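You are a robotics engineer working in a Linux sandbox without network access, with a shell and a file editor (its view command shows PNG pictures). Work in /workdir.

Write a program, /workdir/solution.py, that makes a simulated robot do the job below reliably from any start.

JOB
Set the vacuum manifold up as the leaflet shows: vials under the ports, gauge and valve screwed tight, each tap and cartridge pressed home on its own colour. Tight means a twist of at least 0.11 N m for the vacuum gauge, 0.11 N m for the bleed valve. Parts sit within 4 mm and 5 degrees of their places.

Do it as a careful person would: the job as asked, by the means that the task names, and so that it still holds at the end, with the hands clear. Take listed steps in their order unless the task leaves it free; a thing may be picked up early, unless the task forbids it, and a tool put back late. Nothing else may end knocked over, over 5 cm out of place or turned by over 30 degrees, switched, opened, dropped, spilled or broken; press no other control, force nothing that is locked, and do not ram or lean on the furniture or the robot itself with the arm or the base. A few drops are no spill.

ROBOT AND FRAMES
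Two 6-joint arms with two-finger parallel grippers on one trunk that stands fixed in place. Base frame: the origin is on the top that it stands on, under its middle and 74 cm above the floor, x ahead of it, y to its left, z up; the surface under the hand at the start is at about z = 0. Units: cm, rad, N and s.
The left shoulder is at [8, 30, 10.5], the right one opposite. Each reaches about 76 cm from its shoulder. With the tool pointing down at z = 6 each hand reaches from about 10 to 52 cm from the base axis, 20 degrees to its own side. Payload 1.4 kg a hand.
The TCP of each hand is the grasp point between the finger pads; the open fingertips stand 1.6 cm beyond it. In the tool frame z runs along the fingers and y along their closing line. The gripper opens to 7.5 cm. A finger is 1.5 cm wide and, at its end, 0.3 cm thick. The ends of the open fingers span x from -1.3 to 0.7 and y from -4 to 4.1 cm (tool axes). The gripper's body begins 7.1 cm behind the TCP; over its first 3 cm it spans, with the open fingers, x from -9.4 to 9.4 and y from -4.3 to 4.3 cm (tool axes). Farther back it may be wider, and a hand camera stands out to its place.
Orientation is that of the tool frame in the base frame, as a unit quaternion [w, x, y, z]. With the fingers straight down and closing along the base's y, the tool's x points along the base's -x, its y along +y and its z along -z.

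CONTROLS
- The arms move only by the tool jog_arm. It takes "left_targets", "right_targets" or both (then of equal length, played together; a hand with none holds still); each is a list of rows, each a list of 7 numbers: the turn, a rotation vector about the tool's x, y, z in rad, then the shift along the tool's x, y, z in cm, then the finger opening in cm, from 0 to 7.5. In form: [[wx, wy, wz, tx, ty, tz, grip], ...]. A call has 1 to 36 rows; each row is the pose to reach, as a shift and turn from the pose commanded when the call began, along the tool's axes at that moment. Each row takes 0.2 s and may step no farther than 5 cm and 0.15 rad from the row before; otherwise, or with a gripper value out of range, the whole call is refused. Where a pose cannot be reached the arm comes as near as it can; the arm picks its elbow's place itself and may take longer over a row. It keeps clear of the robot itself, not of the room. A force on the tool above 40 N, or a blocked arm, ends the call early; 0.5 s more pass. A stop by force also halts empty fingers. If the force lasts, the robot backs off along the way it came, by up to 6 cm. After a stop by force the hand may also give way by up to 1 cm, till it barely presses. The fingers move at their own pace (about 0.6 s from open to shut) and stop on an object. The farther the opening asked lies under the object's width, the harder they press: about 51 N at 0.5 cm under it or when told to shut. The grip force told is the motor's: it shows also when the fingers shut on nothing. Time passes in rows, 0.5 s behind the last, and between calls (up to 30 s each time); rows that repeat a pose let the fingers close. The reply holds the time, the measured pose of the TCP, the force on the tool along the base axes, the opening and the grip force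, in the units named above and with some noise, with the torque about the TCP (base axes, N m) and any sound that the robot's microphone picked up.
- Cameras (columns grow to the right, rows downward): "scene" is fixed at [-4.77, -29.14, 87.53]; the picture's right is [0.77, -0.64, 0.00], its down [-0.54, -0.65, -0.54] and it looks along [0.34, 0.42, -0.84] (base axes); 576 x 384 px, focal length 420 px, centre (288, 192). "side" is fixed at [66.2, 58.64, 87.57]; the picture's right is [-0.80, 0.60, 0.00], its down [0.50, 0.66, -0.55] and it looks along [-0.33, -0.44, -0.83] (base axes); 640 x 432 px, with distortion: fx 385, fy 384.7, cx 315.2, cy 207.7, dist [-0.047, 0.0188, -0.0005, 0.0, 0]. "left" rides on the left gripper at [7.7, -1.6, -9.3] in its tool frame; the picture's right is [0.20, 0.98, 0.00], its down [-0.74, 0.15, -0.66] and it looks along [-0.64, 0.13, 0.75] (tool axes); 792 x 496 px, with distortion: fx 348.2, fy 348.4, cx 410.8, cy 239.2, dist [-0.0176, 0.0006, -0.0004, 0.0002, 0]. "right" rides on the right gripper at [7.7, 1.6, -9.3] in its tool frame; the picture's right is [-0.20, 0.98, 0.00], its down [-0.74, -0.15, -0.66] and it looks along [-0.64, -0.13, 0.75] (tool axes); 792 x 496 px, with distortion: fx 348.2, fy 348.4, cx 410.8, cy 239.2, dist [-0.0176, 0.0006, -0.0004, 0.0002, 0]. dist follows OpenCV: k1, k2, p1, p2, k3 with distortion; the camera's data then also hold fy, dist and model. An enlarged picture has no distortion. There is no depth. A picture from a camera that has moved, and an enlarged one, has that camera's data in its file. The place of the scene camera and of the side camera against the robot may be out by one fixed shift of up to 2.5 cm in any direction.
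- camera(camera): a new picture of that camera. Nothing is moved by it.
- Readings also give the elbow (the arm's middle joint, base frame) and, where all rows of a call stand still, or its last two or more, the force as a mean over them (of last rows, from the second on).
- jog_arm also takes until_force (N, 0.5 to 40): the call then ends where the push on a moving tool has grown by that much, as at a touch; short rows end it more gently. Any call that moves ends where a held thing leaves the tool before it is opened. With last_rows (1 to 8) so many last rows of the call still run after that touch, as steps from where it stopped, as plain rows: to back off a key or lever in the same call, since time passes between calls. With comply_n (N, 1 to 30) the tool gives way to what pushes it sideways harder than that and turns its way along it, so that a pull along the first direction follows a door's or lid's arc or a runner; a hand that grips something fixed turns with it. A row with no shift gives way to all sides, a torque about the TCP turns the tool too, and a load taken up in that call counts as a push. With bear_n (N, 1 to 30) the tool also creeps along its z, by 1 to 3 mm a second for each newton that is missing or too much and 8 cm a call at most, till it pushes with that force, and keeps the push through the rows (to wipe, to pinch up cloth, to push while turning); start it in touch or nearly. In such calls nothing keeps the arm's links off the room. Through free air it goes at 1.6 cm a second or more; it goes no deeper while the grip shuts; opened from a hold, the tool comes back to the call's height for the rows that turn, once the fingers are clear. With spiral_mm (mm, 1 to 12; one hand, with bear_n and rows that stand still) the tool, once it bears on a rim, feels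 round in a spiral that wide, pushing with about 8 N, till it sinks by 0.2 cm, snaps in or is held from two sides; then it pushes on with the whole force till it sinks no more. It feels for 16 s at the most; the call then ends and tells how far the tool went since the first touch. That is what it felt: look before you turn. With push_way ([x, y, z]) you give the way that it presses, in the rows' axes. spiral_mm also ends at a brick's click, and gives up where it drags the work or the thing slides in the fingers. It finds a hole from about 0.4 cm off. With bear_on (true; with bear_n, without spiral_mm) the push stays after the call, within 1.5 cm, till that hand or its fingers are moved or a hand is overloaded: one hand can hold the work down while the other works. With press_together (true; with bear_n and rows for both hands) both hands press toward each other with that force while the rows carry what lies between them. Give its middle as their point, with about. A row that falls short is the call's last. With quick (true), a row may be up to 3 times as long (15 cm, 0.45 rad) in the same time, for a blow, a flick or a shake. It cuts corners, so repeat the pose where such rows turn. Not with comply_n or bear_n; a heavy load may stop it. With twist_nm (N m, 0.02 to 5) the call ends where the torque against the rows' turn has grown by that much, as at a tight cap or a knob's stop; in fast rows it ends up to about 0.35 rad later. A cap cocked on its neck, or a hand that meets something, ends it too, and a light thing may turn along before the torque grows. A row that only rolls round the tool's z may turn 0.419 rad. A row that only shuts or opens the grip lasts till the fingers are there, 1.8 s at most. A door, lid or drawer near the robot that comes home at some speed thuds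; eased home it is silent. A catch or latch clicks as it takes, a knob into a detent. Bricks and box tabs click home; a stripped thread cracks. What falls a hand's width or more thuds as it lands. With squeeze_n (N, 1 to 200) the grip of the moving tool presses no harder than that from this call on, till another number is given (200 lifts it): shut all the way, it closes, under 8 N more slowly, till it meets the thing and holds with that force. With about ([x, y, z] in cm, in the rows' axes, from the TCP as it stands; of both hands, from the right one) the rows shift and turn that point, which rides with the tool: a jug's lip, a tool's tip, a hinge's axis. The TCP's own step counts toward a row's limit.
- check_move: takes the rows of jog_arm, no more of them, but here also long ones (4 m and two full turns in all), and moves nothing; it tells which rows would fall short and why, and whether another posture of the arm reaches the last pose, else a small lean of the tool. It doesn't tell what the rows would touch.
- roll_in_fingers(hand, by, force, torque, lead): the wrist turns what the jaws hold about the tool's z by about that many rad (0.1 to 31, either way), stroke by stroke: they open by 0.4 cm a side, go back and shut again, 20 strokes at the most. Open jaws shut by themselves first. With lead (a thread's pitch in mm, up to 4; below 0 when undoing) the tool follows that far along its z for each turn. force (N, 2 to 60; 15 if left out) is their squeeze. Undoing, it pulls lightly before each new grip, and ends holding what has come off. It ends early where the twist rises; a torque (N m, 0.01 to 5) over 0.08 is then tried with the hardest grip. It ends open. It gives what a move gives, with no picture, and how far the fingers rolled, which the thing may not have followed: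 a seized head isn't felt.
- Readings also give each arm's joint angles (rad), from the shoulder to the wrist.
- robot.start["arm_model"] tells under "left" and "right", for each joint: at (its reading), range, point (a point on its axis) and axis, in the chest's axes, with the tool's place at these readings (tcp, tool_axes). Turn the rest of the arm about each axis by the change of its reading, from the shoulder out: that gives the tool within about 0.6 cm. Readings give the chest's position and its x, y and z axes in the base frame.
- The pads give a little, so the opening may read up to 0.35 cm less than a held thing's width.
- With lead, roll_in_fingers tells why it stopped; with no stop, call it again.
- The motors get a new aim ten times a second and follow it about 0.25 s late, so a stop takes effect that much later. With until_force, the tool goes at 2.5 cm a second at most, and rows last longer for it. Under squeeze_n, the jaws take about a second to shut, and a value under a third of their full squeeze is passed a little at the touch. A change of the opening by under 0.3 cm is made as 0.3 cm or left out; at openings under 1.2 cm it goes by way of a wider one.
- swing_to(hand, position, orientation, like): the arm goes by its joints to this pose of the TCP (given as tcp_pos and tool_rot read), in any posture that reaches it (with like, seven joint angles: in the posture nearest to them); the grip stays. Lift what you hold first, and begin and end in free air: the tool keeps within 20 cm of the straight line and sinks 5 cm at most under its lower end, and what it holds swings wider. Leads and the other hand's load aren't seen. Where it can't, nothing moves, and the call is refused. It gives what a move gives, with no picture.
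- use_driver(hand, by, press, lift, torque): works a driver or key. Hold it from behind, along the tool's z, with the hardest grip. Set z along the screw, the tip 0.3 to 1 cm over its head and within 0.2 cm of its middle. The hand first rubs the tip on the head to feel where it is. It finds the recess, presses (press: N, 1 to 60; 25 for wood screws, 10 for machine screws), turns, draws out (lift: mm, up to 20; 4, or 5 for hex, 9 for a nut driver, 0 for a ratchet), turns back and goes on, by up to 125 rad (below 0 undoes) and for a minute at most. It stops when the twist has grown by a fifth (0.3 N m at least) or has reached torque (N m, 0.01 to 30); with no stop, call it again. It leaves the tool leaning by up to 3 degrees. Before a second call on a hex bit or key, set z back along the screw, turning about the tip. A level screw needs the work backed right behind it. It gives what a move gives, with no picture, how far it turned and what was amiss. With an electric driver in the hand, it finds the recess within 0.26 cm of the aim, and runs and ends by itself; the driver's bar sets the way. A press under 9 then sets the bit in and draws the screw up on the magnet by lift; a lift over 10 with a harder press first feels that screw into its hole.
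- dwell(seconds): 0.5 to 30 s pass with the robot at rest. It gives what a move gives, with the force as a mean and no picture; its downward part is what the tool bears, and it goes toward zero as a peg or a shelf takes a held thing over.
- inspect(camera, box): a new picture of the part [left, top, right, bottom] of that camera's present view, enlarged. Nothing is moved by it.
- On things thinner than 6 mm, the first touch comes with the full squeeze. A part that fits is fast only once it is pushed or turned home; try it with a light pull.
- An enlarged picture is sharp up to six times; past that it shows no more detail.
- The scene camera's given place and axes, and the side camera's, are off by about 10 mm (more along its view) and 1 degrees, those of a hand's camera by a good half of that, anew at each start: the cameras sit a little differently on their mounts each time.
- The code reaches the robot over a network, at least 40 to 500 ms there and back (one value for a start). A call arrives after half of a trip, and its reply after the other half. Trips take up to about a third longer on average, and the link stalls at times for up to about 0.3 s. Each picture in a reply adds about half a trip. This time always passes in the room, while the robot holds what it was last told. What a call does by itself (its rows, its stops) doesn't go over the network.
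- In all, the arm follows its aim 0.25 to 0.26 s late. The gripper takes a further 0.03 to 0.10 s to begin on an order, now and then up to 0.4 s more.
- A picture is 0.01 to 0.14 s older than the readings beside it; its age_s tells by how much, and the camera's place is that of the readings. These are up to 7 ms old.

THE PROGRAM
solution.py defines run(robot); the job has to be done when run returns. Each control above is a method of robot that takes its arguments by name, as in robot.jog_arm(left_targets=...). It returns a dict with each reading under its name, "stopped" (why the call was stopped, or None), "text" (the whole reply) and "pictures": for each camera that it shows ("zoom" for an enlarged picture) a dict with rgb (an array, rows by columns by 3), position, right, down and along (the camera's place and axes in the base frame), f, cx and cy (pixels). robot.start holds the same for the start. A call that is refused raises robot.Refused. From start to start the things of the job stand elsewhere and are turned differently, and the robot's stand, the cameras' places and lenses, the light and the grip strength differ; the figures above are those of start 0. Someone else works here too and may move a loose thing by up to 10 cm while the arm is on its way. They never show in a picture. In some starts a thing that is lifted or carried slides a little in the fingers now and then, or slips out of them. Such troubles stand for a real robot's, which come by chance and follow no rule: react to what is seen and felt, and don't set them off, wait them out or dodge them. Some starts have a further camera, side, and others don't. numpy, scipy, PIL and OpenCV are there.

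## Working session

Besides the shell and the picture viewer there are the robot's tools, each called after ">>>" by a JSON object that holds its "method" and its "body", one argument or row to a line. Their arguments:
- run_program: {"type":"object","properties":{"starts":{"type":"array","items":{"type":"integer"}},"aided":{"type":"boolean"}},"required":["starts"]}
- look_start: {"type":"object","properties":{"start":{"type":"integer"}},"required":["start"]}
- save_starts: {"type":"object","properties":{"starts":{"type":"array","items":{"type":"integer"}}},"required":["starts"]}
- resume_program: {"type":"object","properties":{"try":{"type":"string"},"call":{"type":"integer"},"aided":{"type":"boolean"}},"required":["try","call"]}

Start 0 reads:
clock: 0.0
left_tcp_pos: [39.79, 29.47, 12.87]
left_tool_rot: [-0.006, -0.003, 1.0, -0.006]
left_wrist_force: [-0.4, 0.2, 0.7]
left_torque: [0.0, -0.02, 0.01]
left_opening: 7.49
left_gripper_force: 0.0
left_joint angles: [0.007, 0.445, 0.0, 1.265, 1.443, 1.559, 0.012]
left_elbow: [19.42, 29.9, 34.28]
right_tcp_pos: [39.78, -29.41, 12.21]
right_tool_rot: [-0.006, 0.001, 1.0, 0.006]
right_wrist_force: [-1.2, -0.3, -0.3]
right_torque: [0.01, 0.0, -0.01]
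right_opening: 7.49
right_gripper_force: 0.1
right_joint angles: [0.01, 0.443, 0.0, 1.297, 1.415, 1.559, 0.012]
right_elbow: [19.3, -29.89, 34.39]
chest position: [0.0, -0.01, 10.52]
chest axes: [[1.0, 0.0, 0.0], [0.0, 1.0, 0.0], [0.0, 0.0, 1.0]]
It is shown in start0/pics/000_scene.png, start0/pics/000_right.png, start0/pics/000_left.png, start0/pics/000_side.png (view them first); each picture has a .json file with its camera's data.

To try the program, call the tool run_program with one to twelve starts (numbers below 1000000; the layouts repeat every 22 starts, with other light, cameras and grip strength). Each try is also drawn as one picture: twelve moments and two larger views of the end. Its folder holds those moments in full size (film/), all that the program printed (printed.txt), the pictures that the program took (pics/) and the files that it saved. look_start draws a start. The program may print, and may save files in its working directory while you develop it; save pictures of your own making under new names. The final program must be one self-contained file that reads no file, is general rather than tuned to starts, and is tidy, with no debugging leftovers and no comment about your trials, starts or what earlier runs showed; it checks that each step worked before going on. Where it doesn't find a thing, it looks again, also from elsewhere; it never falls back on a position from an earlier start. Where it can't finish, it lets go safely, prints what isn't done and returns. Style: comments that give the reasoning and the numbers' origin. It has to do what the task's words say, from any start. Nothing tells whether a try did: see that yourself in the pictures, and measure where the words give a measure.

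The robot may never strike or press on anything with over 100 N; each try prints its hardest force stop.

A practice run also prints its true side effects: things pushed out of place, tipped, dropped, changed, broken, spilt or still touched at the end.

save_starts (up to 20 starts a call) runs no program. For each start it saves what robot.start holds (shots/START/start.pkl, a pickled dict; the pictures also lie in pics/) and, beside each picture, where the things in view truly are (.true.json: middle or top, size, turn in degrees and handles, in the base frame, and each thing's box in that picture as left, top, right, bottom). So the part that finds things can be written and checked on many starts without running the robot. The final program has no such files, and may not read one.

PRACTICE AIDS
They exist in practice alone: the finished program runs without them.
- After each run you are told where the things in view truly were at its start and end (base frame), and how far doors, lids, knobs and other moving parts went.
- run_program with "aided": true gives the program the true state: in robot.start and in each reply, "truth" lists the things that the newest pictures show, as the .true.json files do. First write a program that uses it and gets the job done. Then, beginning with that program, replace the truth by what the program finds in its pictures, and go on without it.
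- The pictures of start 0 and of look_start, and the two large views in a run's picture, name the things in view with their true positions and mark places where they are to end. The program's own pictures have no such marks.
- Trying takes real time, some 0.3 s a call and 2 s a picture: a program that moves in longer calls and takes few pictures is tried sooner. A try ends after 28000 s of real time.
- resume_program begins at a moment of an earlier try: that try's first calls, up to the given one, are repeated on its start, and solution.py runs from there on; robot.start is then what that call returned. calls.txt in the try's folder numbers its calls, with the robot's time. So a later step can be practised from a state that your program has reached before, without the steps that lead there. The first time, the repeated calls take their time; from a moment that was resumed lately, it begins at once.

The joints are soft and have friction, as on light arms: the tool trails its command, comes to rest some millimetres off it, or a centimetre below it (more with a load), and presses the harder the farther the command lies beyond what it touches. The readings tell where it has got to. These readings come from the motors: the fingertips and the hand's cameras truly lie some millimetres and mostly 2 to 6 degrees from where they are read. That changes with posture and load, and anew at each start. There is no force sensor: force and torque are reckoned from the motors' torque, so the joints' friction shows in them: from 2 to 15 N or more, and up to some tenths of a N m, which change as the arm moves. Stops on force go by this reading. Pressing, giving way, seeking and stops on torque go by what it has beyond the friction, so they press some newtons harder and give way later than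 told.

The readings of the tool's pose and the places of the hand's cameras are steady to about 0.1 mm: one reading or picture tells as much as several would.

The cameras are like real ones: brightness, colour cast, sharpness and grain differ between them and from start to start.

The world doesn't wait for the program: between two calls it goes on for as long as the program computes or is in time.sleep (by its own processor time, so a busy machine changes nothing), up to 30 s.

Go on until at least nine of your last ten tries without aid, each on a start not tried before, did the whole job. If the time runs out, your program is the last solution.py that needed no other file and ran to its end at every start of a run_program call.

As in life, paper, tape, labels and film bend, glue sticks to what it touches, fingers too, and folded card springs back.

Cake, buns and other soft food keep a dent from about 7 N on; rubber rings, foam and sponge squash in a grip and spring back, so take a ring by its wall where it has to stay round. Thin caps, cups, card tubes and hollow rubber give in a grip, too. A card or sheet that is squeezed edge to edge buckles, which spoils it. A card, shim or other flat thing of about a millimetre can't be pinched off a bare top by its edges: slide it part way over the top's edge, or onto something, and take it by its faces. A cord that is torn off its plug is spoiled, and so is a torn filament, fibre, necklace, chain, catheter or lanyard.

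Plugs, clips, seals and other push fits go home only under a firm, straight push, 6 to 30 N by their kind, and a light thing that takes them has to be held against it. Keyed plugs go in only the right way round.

```bash
cd /workdir && ls -laR . | head -50 && cat start0/pics/*.json && nproc && free -g && python3 -c "import numpy, scipy, cv2, PIL; print(numpy.__version__, scipy.__version__, cv2.__version__, PIL.__version__)"; python3 --version; pip list 2>/dev/null
```

```text
.:
total 16
drwxr-xr-x  4 agent agent 4096 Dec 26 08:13 .
drwxr-xr-x 22 root  root  4096 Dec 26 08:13 ..
drwxr-xr-x  2 agent agent 4096 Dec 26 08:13 pics
drwxr-xr-x  3 agent agent 4096 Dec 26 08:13 start0

./pics:
total 8
drwxr-xr-x 2 agent agent 4096 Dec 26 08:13 .
drwxr-xr-x 4 agent agent 4096 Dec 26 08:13 ..

./start0:
total 12
drwxr-xr-x 3 agent agent 4096 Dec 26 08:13 .
drwxr-xr-x 4 agent agent 4096 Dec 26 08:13 ..
drwxr-xr-x 2 agent agent 4096 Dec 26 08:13 pics

./start0/pics:
total 1796
drwxr-xr-x 2 agent agent   4096 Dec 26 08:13 .
drwxr-xr-x 3 agent agent   4096 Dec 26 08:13 ..
-rw-r--r-- 1 agent agent    272 Jan  1  1970 000_left.json
-rw-r--r-- 1 agent agent 434601 Jan  1  1970 000_left.png
-rw-r--r-- 1 agent agent    276 Jan  1  1970 000_right.json
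-rw-r--r-- 1 agent agent 579110 Jan  1  1970 000_right.png
-rw-r--r-- 1 agent agent    195 Jan  1  1970 000_scene.json
-rw-r--r-- 1 agent agent 378011 Jan  1  1970 000_scene.png
-rw-r--r-- 1 agent agent    268 Jan  1  1970 000_side.json
-rw-r--r-- 1 agent agent 412368 Jan  1  1970 000_side.png
{"position": [32.2, 27.98, 22.33], "right": [-0.2085, 0.978, -0.0086], "down": [0.7456, 0.1647, 0.6458], "along": [0.633, 0.1283, -0.7635], "f": 348.2, "cx": 410.8, "cy": 239.2, "fy": 348.4, "dist": [-0.0176, 0.0006, -0.0004, 0.0002, 0], "model": "radial", "age_s": 0.041}{"position": [32.15, -27.81, 21.55], "right": [0.2048, 0.9788, 0.0107], "down": [0.7466, -0.1632, 0.6449], "along": [0.6329, -0.1241, -0.7642], "f": 348.2, "cx": 410.8, "cy": 239.2, "fy": 348.4, "dist": [-0.0176, 0.0006, -0.0004, 0.0002, 0], "model": "radial", "age_s": 0.039}{"position": [-4.77, -29.14, 87.53], "right": [0.7723, -0.6353, 0.0], "down": [-0.5357, -0.6512, -0.5375], "along": [0.3415, 0.4151, -0.8433], "f": 419.8, "cx": 288.0, "cy": 192.0, "age_s": 0.05}{"position": [66.2, 58.64, 87.57], "right": [-0.7965, 0.6046, 0.0], "down": [0.5042, 0.6643, -0.5518], "along": [-0.3336, -0.4395, -0.834], "f": 385.0, "cx": 315.2, "cy": 207.7, "fy": 384.7, "dist": [-0.047, 0.0188, -0.0005, 0.0, 0], "model": "radial", "age_s": 0.036}2
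               total        used        free      shared  buff/cache   available
Mem:               3           0           3           0           0           3
Swap:              0           0           0
2.3.5 1.16.1 4.12.0 12.3.0
Python 3.13.15
```

View /workdir/start0/pics/000_scene.png

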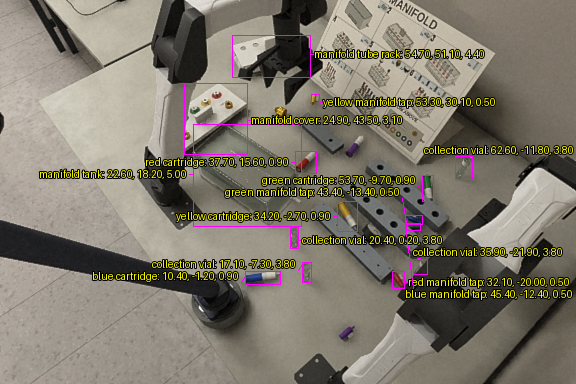

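View /workdir/start0/pics/000_right.png

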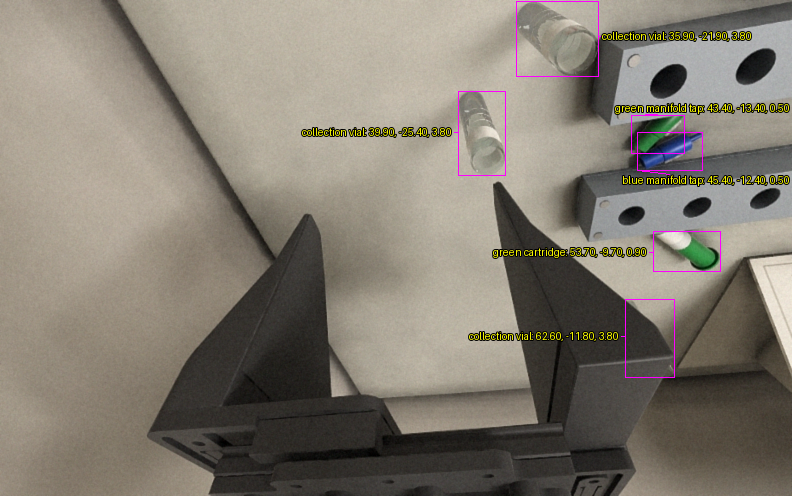

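View /workdir/start0/pics/000_left.png

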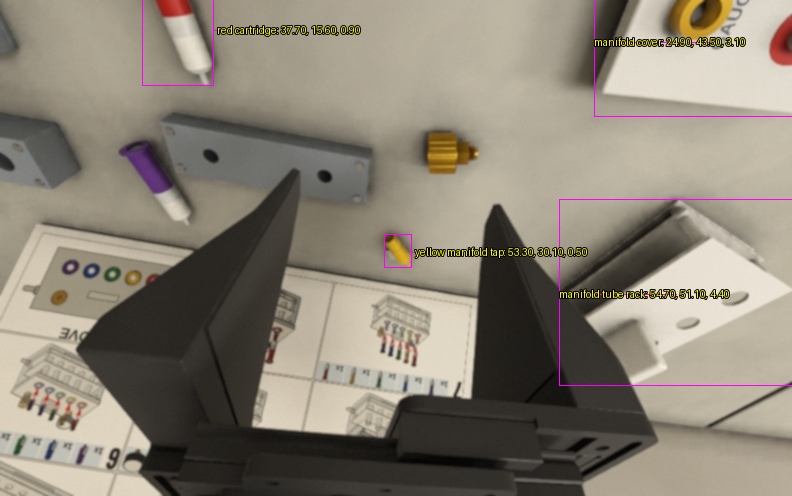

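View /workdir/start0/pics/000_side.png

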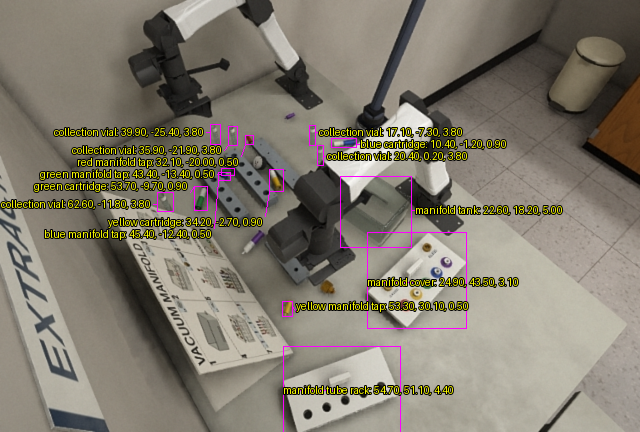

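>>> {"method": "save_starts", "body": {
  "starts": [0,1,2,3,4,5,6,7,8,9,10,11,12,13,14,15,16,17,18,19]
}}

```text
shots/0: start.pkl, pics/000_scene.true.json, pics/000_right.true.json, pics/000_left.true.json, pics/000_side.true.json
shots/1: start.pkl, pics/000_scene.true.json, pics/000_right.true.json, pics/000_left.true.json, pics/000_side.true.json
shots/2: start.pkl, pics/000_scene.true.json, pics/000_right.true.json, pics/000_left.true.json, pics/000_side.true.json
shots/3: start.pkl, pics/000_scene.true.json, pics/000_right.true.json, pics/000_left.true.json, pics/000_side.true.json
shots/4: start.pkl, pics/000_scene.true.json, pics/000_right.true.json, pics/000_left.true.json, pics/000_side.true.json
shots/5: start.pkl, pics/000_scene.true.json, pics/000_right.true.json, pics/000_left.true.json, pics/000_side.true.json
shots/6: start.pkl, pics/000_scene.true.json, pics/000_right.true.json, pics/000_left.true.json, pics/000_side.true.json
shots/7: start.pkl, pics/000_scene.true.json, pics/000_right.true.json, pics/000_left.true.json, pics/000_side.true.json
shots/8: start.pkl, pics/000_scene.true.json, pics/000_right.true.json, pics/000_left.true.json, pics/000_side.true.json
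shots/9: start.pkl, pics/000_scene.true.json, pics/000_right.true.json, pics/000_left.true.json, pics/000_side.true.json
shots/10: start.pkl, pics/000_scene.true.json, pics/000_right.true.json, pics/000_left.true.json, pics/000_side.true.json
shots/11: start.pkl, pics/000_scene.true.json, pics/000_right.true.json, pics/000_left.true.json, pics/000_side.true.json
shots/12: start.pkl, pics/000_scene.true.json, pics/000_right.true.json, pics/000_left.true.json, pics/000_side.true.json
shots/13: start.pkl, pics/000_scene.true.json, pics/000_right.true.json, pics/000_left.true.json, pics/000_side.true.json
shots/14: start.pkl, pics/000_scene.true.json, pics/000_right.true.json, pics/000_left.true.json, pics/000_side.true.json
shots/15: start.pkl, pics/000_scene.true.json, pics/000_right.true.json, pics/000_left.true.json, pics/000_side.true.json
shots/16: start.pkl, pics/000_scene.true.json, pics/000_right.true.json, pics/000_left.true.json, pics/000_side.true.json
shots/17: start.pkl, pics/000_scene.true.json, pics/000_right.true.json, pics/000_left.true.json, pics/000_side.true.json
shots/18: start.pkl, pics/000_scene.true.json, pics/000_right.true.json, pics/000_left.true.json, pics/000_side.true.json
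shots/19: start.pkl, pics/000_scene.true.json, pics/000_right.true.json, pics/000_left.true.json, pics/000_side.true.json
```

>>> {"method": "save_starts", "body": {
  "starts": [20,21,22,23]
}}

```text
shots/20: start.pkl, pics/000_scene.true.json, pics/000_right.true.json, pics/000_left.true.json, pics/000_side.true.json
shots/21: start.pkl, pics/000_scene.true.json, pics/000_right.true.json, pics/000_left.true.json, pics/000_side.true.json
shots/22: start.pkl, pics/000_scene.true.json, pics/000_right.true.json, pics/000_left.true.json, pics/000_side.true.json
shots/23: start.pkl, pics/000_scene.true.json, pics/000_right.true.json, pics/000_left.true.json, pics/000_side.true.json
```

```bash
cd /workdir && ls shots/0 shots/0/pics && cat shots/0/pics/000_scene.true.json && echo && python3 -c "
import pickle
s=pickle.load(open('shots/0/start.pkl','rb'))
for k,v in s.items():
    if k=='pictures':
        for c,p in v.items():
            print(c,{a:(b if a!='rgb' else b.shape) for a,b in p.items()})
    else: print(k,repr(v))
"
```

```text
shots/0:
pics
start.pkl

shots/0/pics:
000_left.json
000_left.png
000_left.true.json
000_right.json
000_right.png
000_right.true.json
000_scene.json
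000_scene.png
000_scene.true.json
000_side.json
000_side.png
000_side.true.json
{"time_s": 0.0, "things": [{"name": "manifold tank", "centre": [22.6, 18.2, 5.0], "size": [25.1, 11.5, 10.0], "yaw": -78.0, "tilt": 0, "foot_top_z": [0.0, 10.0], "box": [193, 124, 301, 226]}, {"name": "manifold tube rack", "centre": [54.7, 51.1, 4.4], "size": [20.7, 9.7, 8.8], "yaw": 161.0, "tilt": 0, "foot_top_z": [0.0, 8.8], "box": [232, 35, 310, 77]}, {"name": "manifold cover", "centre": [24.9, 43.5, 3.1], "size": [22.5, 11.5, 6.2], "yaw": -174.0, "tilt": 0, "foot_top_z": [0.0, 6.2], "box": [184, 83, 247, 154]}, {"name": "collection vial", "centre": [35.9, -21.9, 3.8], "size": [1.6, 1.6, 7.5], "yaw": 60.0, "tilt": 0, "foot_top_z": [0.0, 7.5], "box": [413, 259, 427, 274]}, {"name": "collection vial", "centre": [20.4, 0.2, 3.8], "size": [1.6, 1.6, 7.5], "yaw": 103.0, "tilt": 0, "foot_top_z": [0.0, 7.5], "box": [290, 227, 298, 248]}, {"name": "collection vial", "centre": [39.9, -25.4, 3.8], "size": [1.6, 1.6, 7.5], "yaw": 139.0, "tilt": 0, "foot_top_z": [0.0, 7.5]}, {"name": "collection vial", "centre": [17.1, -7.3, 3.8], "size": [1.6, 1.6, 7.5], "yaw": -107.0, "tilt": 0, "foot_top_z": [0.0, 7.5], "box": [302, 262, 311, 282]}, {"name": "collection vial", "centre": [62.6, -11.8, 3.8], "size": [1.6, 1.6, 7.5], "yaw": -118.0, "tilt": 0, "foot_top_z": [0.0, 7.5], "box": [455, 156, 472, 179]}, {"name": "red manifold tap", "centre": [32.1, -20.0, 0.5], "size": [1.2, 1.9, 3.6], "yaw": -14.0, "tilt": 90, "foot_top_z": [-0.4, 1.4], "box": [392, 271, 404, 288]}, {"name": "red cartridge", "centre": [37.7, 15.6, 0.9], "size": [1.9, 1.9, 7.4], "yaw": 11.0, "tilt": 88, "foot_top_z": [-0.2, 1.9], "box": [295, 151, 316, 173]}, {"name": "yellow manifold tap", "centre": [53.3, 30.1, 0.5], "size": [1.2, 1.9, 3.6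], "yaw": -54.0, "tilt": 90, "foot_top_z": [-0.4, 1.4], "box": [311, 94, 319, 105]}, {"name": "yellow cartridge", "centre": [34.2, -2.7, 0.9], "size": [1.9, 1.9, 7.4], "yaw": -105.0, "tilt": 88, "foot_top_z": [-0.2, 1.9], "box": [337, 201, 357, 231]}, {"name": "green manifold tap", "centre": [43.4, -13.4, 0.5], "size": [1.2, 1.9, 3.6], "yaw": 52.0, "tilt": 90, "foot_top_z": [-0.4, 1.4], "box": [406, 223, 420, 230]}, {"name": "green cartridge", "centre": [53.7, -9.7, 0.9], "size": [1.9, 1.9, 7.4], "yaw": -133.0, "tilt": 88, "foot_top_z": [-0.2, 1.9], "box": [422, 175, 433, 201]}, {"name": "blue manifold tap", "centre": [45.4, -12.4, 0.5], "size": [1.2, 1.9, 3.6], "yaw": 24.0, "tilt": 90, "foot_top_z": [-0.4, 1.4], "box": [405, 215, 422, 224]}, {"name": "blue cartridge", "centre": [10.4, -1.2, 0.9], "size": [1.9, 1.9, 7.4], "yaw": -31.0, "tilt": 88, "foot_top_z": [-0.2, 1.9], "box": [245, 271, 280, 284]}]}
stopped None
text 'clock: 0.0\nleft_tcp_pos: [39.79, 29.47, 12.87]\nleft_tool_rot: [-0.006, -0.003, 1.0, -0.006]\nleft_wrist_force: [-0.4, 0.2, 0.7]\nleft_torque: [0.0, -0.02, 0.01]\nleft_opening: 7.49\nleft_gripper_force: 0.0\nleft_joint angles: [0.007, 0.445, 0.0, 1.265, 1.443, 1.559, 0.012]\nleft_elbow: [19.42, 29.9, 34.28]\nright_tcp_pos: [39.78, -29.41, 12.21]\nright_tool_rot: [-0.006, 0.001, 1.0, 0.006]\nright_wrist_force: [-1.2, -0.3, -0.3]\nright_torque: [0.01, 0.0, -0.01]\nright_opening: 7.49\nright_gripper_force: 0.1\nright_joint angles: [0.01, 0.443, 0.0, 1.297, 1.415, 1.559, 0.012]\nright_elbow: [19.3, -29.89, 34.39]\nchest position: [0.0, -0.01, 10.52]\nchest axes: [[1.0, 0.0, 0.0], [0.0, 1.0, 0.0], [0.0, 0.0, 1.0]]'
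clock 0.0
left_tcp_pos [39.79, 29.47, 12.87]
left_tool_rot [-0.006, -0.003, 1.0, -0.006]
left_wrist_force [-0.4, 0.2, 0.7]
left_torque [0.0, -0.02, 0.01]
left_opening 7.49
left_gripper_force 0.0
left_joint angles [0.007, 0.445, 0.0, 1.265, 1.443, 1.559, 0.012]
left_elbow [19.42, 29.9, 34.28]
right_tcp_pos [39.78, -29.41, 12.21]
right_tool_rot [-0.006, 0.001, 1.0, 0.006]
right_wrist_force [-1.2, -0.3, -0.3]
right_torque [0.01, 0.0, -0.01]
right_opening 7.49
right_gripper_force 0.1
right_joint angles [0.01, 0.443, 0.0, 1.297, 1.415, 1.559, 0.012]
right_elbow [19.3, -29.89, 34.39]
chest position [0.0, -0.01, 10.52]
chest axes [[1.0, 0.0, 0.0], [0.0, 1.0, 0.0], [0.0, 0.0, 1.0]]
scene {'position': array([ -4.77, -29.14,  87.53]), 'right': array([ 0.7723, -0.6353,  0.    ]), 'down': array([-0.5357, -0.6512, -0.5375]), 'along': array([ 0.3415,  0.4151, -0.8433]), 'f': 419.8, 'cx': 288.0, 'cy': 192.0, 'age_s': 0.05, 'rgb': (384, 576, 3)}
right {'position': array([ 32.15, -27.81,  21.55]), 'right': array([0.2048, 0.9788, 0.0107]), 'down': array([ 0.7466, -0.1632,  0.6449]), 'along': array([ 0.6329, -0.1241, -0.7642]), 'f': 348.2, 'cx': 410.8, 'cy': 239.2, 'fy': 348.4, 'dist': array([-0.0176,  0.0006, -0.0004,  0.0002,  0.    ]), 'model': 'radial', 'age_s': 0.039, 'rgb': (496, 792, 3)}
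left {'position': array([32.2 , 27.98, 22.33]), 'right': array([-0.2085,  0.978 , -0.0086]), 'down': array([0.7456, 0.1647, 0.6458]), 'along': array([ 0.633 ,  0.1283, -0.7635]), 'f': 348.2, 'cx': 410.8, 'cy': 239.2, 'fy': 348.4, 'dist': array([-0.0176,  0.0006, -0.0004,  0.0002,  0.    ]), 'model': 'radial', 'age_s': 0.041, 'rgb': (496, 792, 3)}
side {'position': array([66.2 , 58.64, 87.57]), 'right': array([-0.7965,  0.6046,  0.    ]), 'down': array([ 0.5042,  0.6643, -0.5518]), 'along': array([-0.3336, -0.4395, -0.834 ]), 'f': 385.0, 'cx': 315.2, 'cy': 207.7, 'fy': 384.7, 'dist': array([-0.047 ,  0.0188, -0.0005,  0.    ,  0.    ]), 'model': 'radial', 'age_s': 0.036, 'rgb': (432, 640, 3)}
arm_model {'left': {'at': [0.00733, 0.44558, 0.0, 1.26536, 1.44269, 1.55788, 0.01257], 'range': [[-2.58309, 3.01942], [-1.53589, 2.05949], [0.0, 0.0], [0.03491, 3.05433], [-1.53589, 1.53589], [0.03491, 3.10669], [-2.05949, 2.05949]], 'point': [[6.0, 30.0, -4.09], [8.0, 29.98, 0.0], [8.0, 29.98, 0.0], [19.38, 29.9, 23.83], [44.47, 29.71, 26.34], [48.33, 29.69, 18.9], [44.34, 29.67, 15.42]], 'axis': [[0.0, 0.0, -1.0], [0.0074, 1.0, 0.0], [0.0, 0.0, 0.0], [0.0074, 1.0, 0.0], [0.0074, 1.0, 0.0], [0.9999, -0.0074, -0.0121], [0.0122, 0.0128, 0.9998]], 'slides': [False, False, False, False, False, False, False], 'tcp': [39.78, 29.48, 2.37], 'tool_axes': [[-0.9999, -0.0052, 0.0123], [-0.0054, 0.9999, -0.0128], [-0.0122, -0.0128, -0.9998]]}, 'right': {'at': [0.00977, 0.44279, 0.0, 1.29626, 1.41529, 1.55806, 0.01204], 'range': [[-2.58309, 3.01942], [-1.53589, 2.05949], [0.0, 0.0], [0.03491, 3.05433], [-1.53589, 1.53589], [0.03491, 3.10669], [-2.05949, 2.05949]], 'point': [[6.0, -30.0, -4.09], [8.0, -29.98, 0.0], [8.0, -29.98, 0.0], [19.31, -29.87, 23.86], [44.47, -29.62, 25.67], [48.32, -29.59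, 18.22], [44.33, -29.58, 14.74]], 'axis': [[0.0, 0.0, 1.0], [-0.0097, 1.0, 0.0], [0.0, 0.0, 0.0], [-0.0097, 1.0, 0.0], [-0.0097, 1.0, 0.0], [-0.9999, -0.0097, 0.0127], [-0.0128, 0.0127, -0.9998]], 'slides': [False, False, False, False, False, False, False], 'tcp': [39.76, -29.41, 1.7], 'tool_axes': [[-0.9999, 0.0023, 0.0128], [0.0024, 0.9999, 0.0127], [-0.0128, 0.0127, -0.9998]]}}
```

View /workdir/shots/0/pics/000_scene.png

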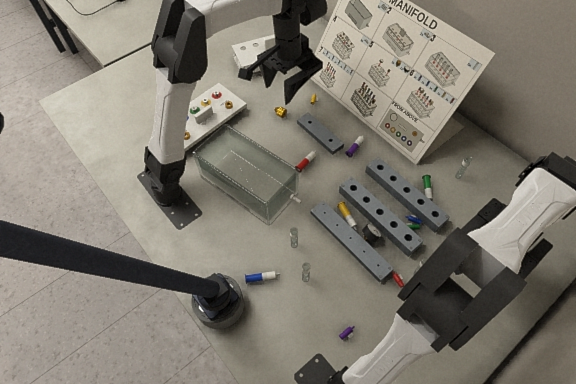

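```bash
cd /workdir && mkdir -p v && cat > tools_montage.py <<'E'
import sys, cv2, numpy as np
def montage(files, cols, out, scale=1.0):
    ims=[cv2.imread(f) for f in files]
    ims=[cv2.resize(i,None,fx=scale,fy=scale,interpolation=cv2.INTER_CUBIC if scale>1 else cv2.INTER_AREA) for i in ims]
    h=max(i.shape[0] for i in ims); w=max(i.shape[1] for i in ims)
    rows=(len(ims)+cols-1)//cols
    M=np.zeros((rows*h,cols*w,3),np.uint8)
    for k,i in enumerate(ims):
        r,c=divmod(k,cols); M[r*h:r*h+i.shape[0],c*w:c*w+i.shape[1]]=i
        cv2.putText(M,'/'.join(files[k].split('/')[-3:]),(c*w+5,r*h+15),cv2.FONT_HERSHEY_SIMPLEX,0.45,(0,255,255),1)
    cv2.imwrite(out,M)
if __name__=='__main__':
    montage(sys.argv[4:],int(sys.argv[2]),sys.argv[1],float(sys.argv[3]))
E
python3 tools_montage.py v/m1.png 3 1.0 shots/{1,2,3,4,5,6,7,8,9}/pics/000_scene.png
python3 tools_montage.py v/m2.png 3 1.0 shots/{10,11,12,13,14,15,16,17,18}/pics/000_scene.png
python3 tools_montage.py v/m3.png 3 1.0 shots/{19,20,21,22,23,0}/pics/000_scene.png
```

```text
(no output)
```

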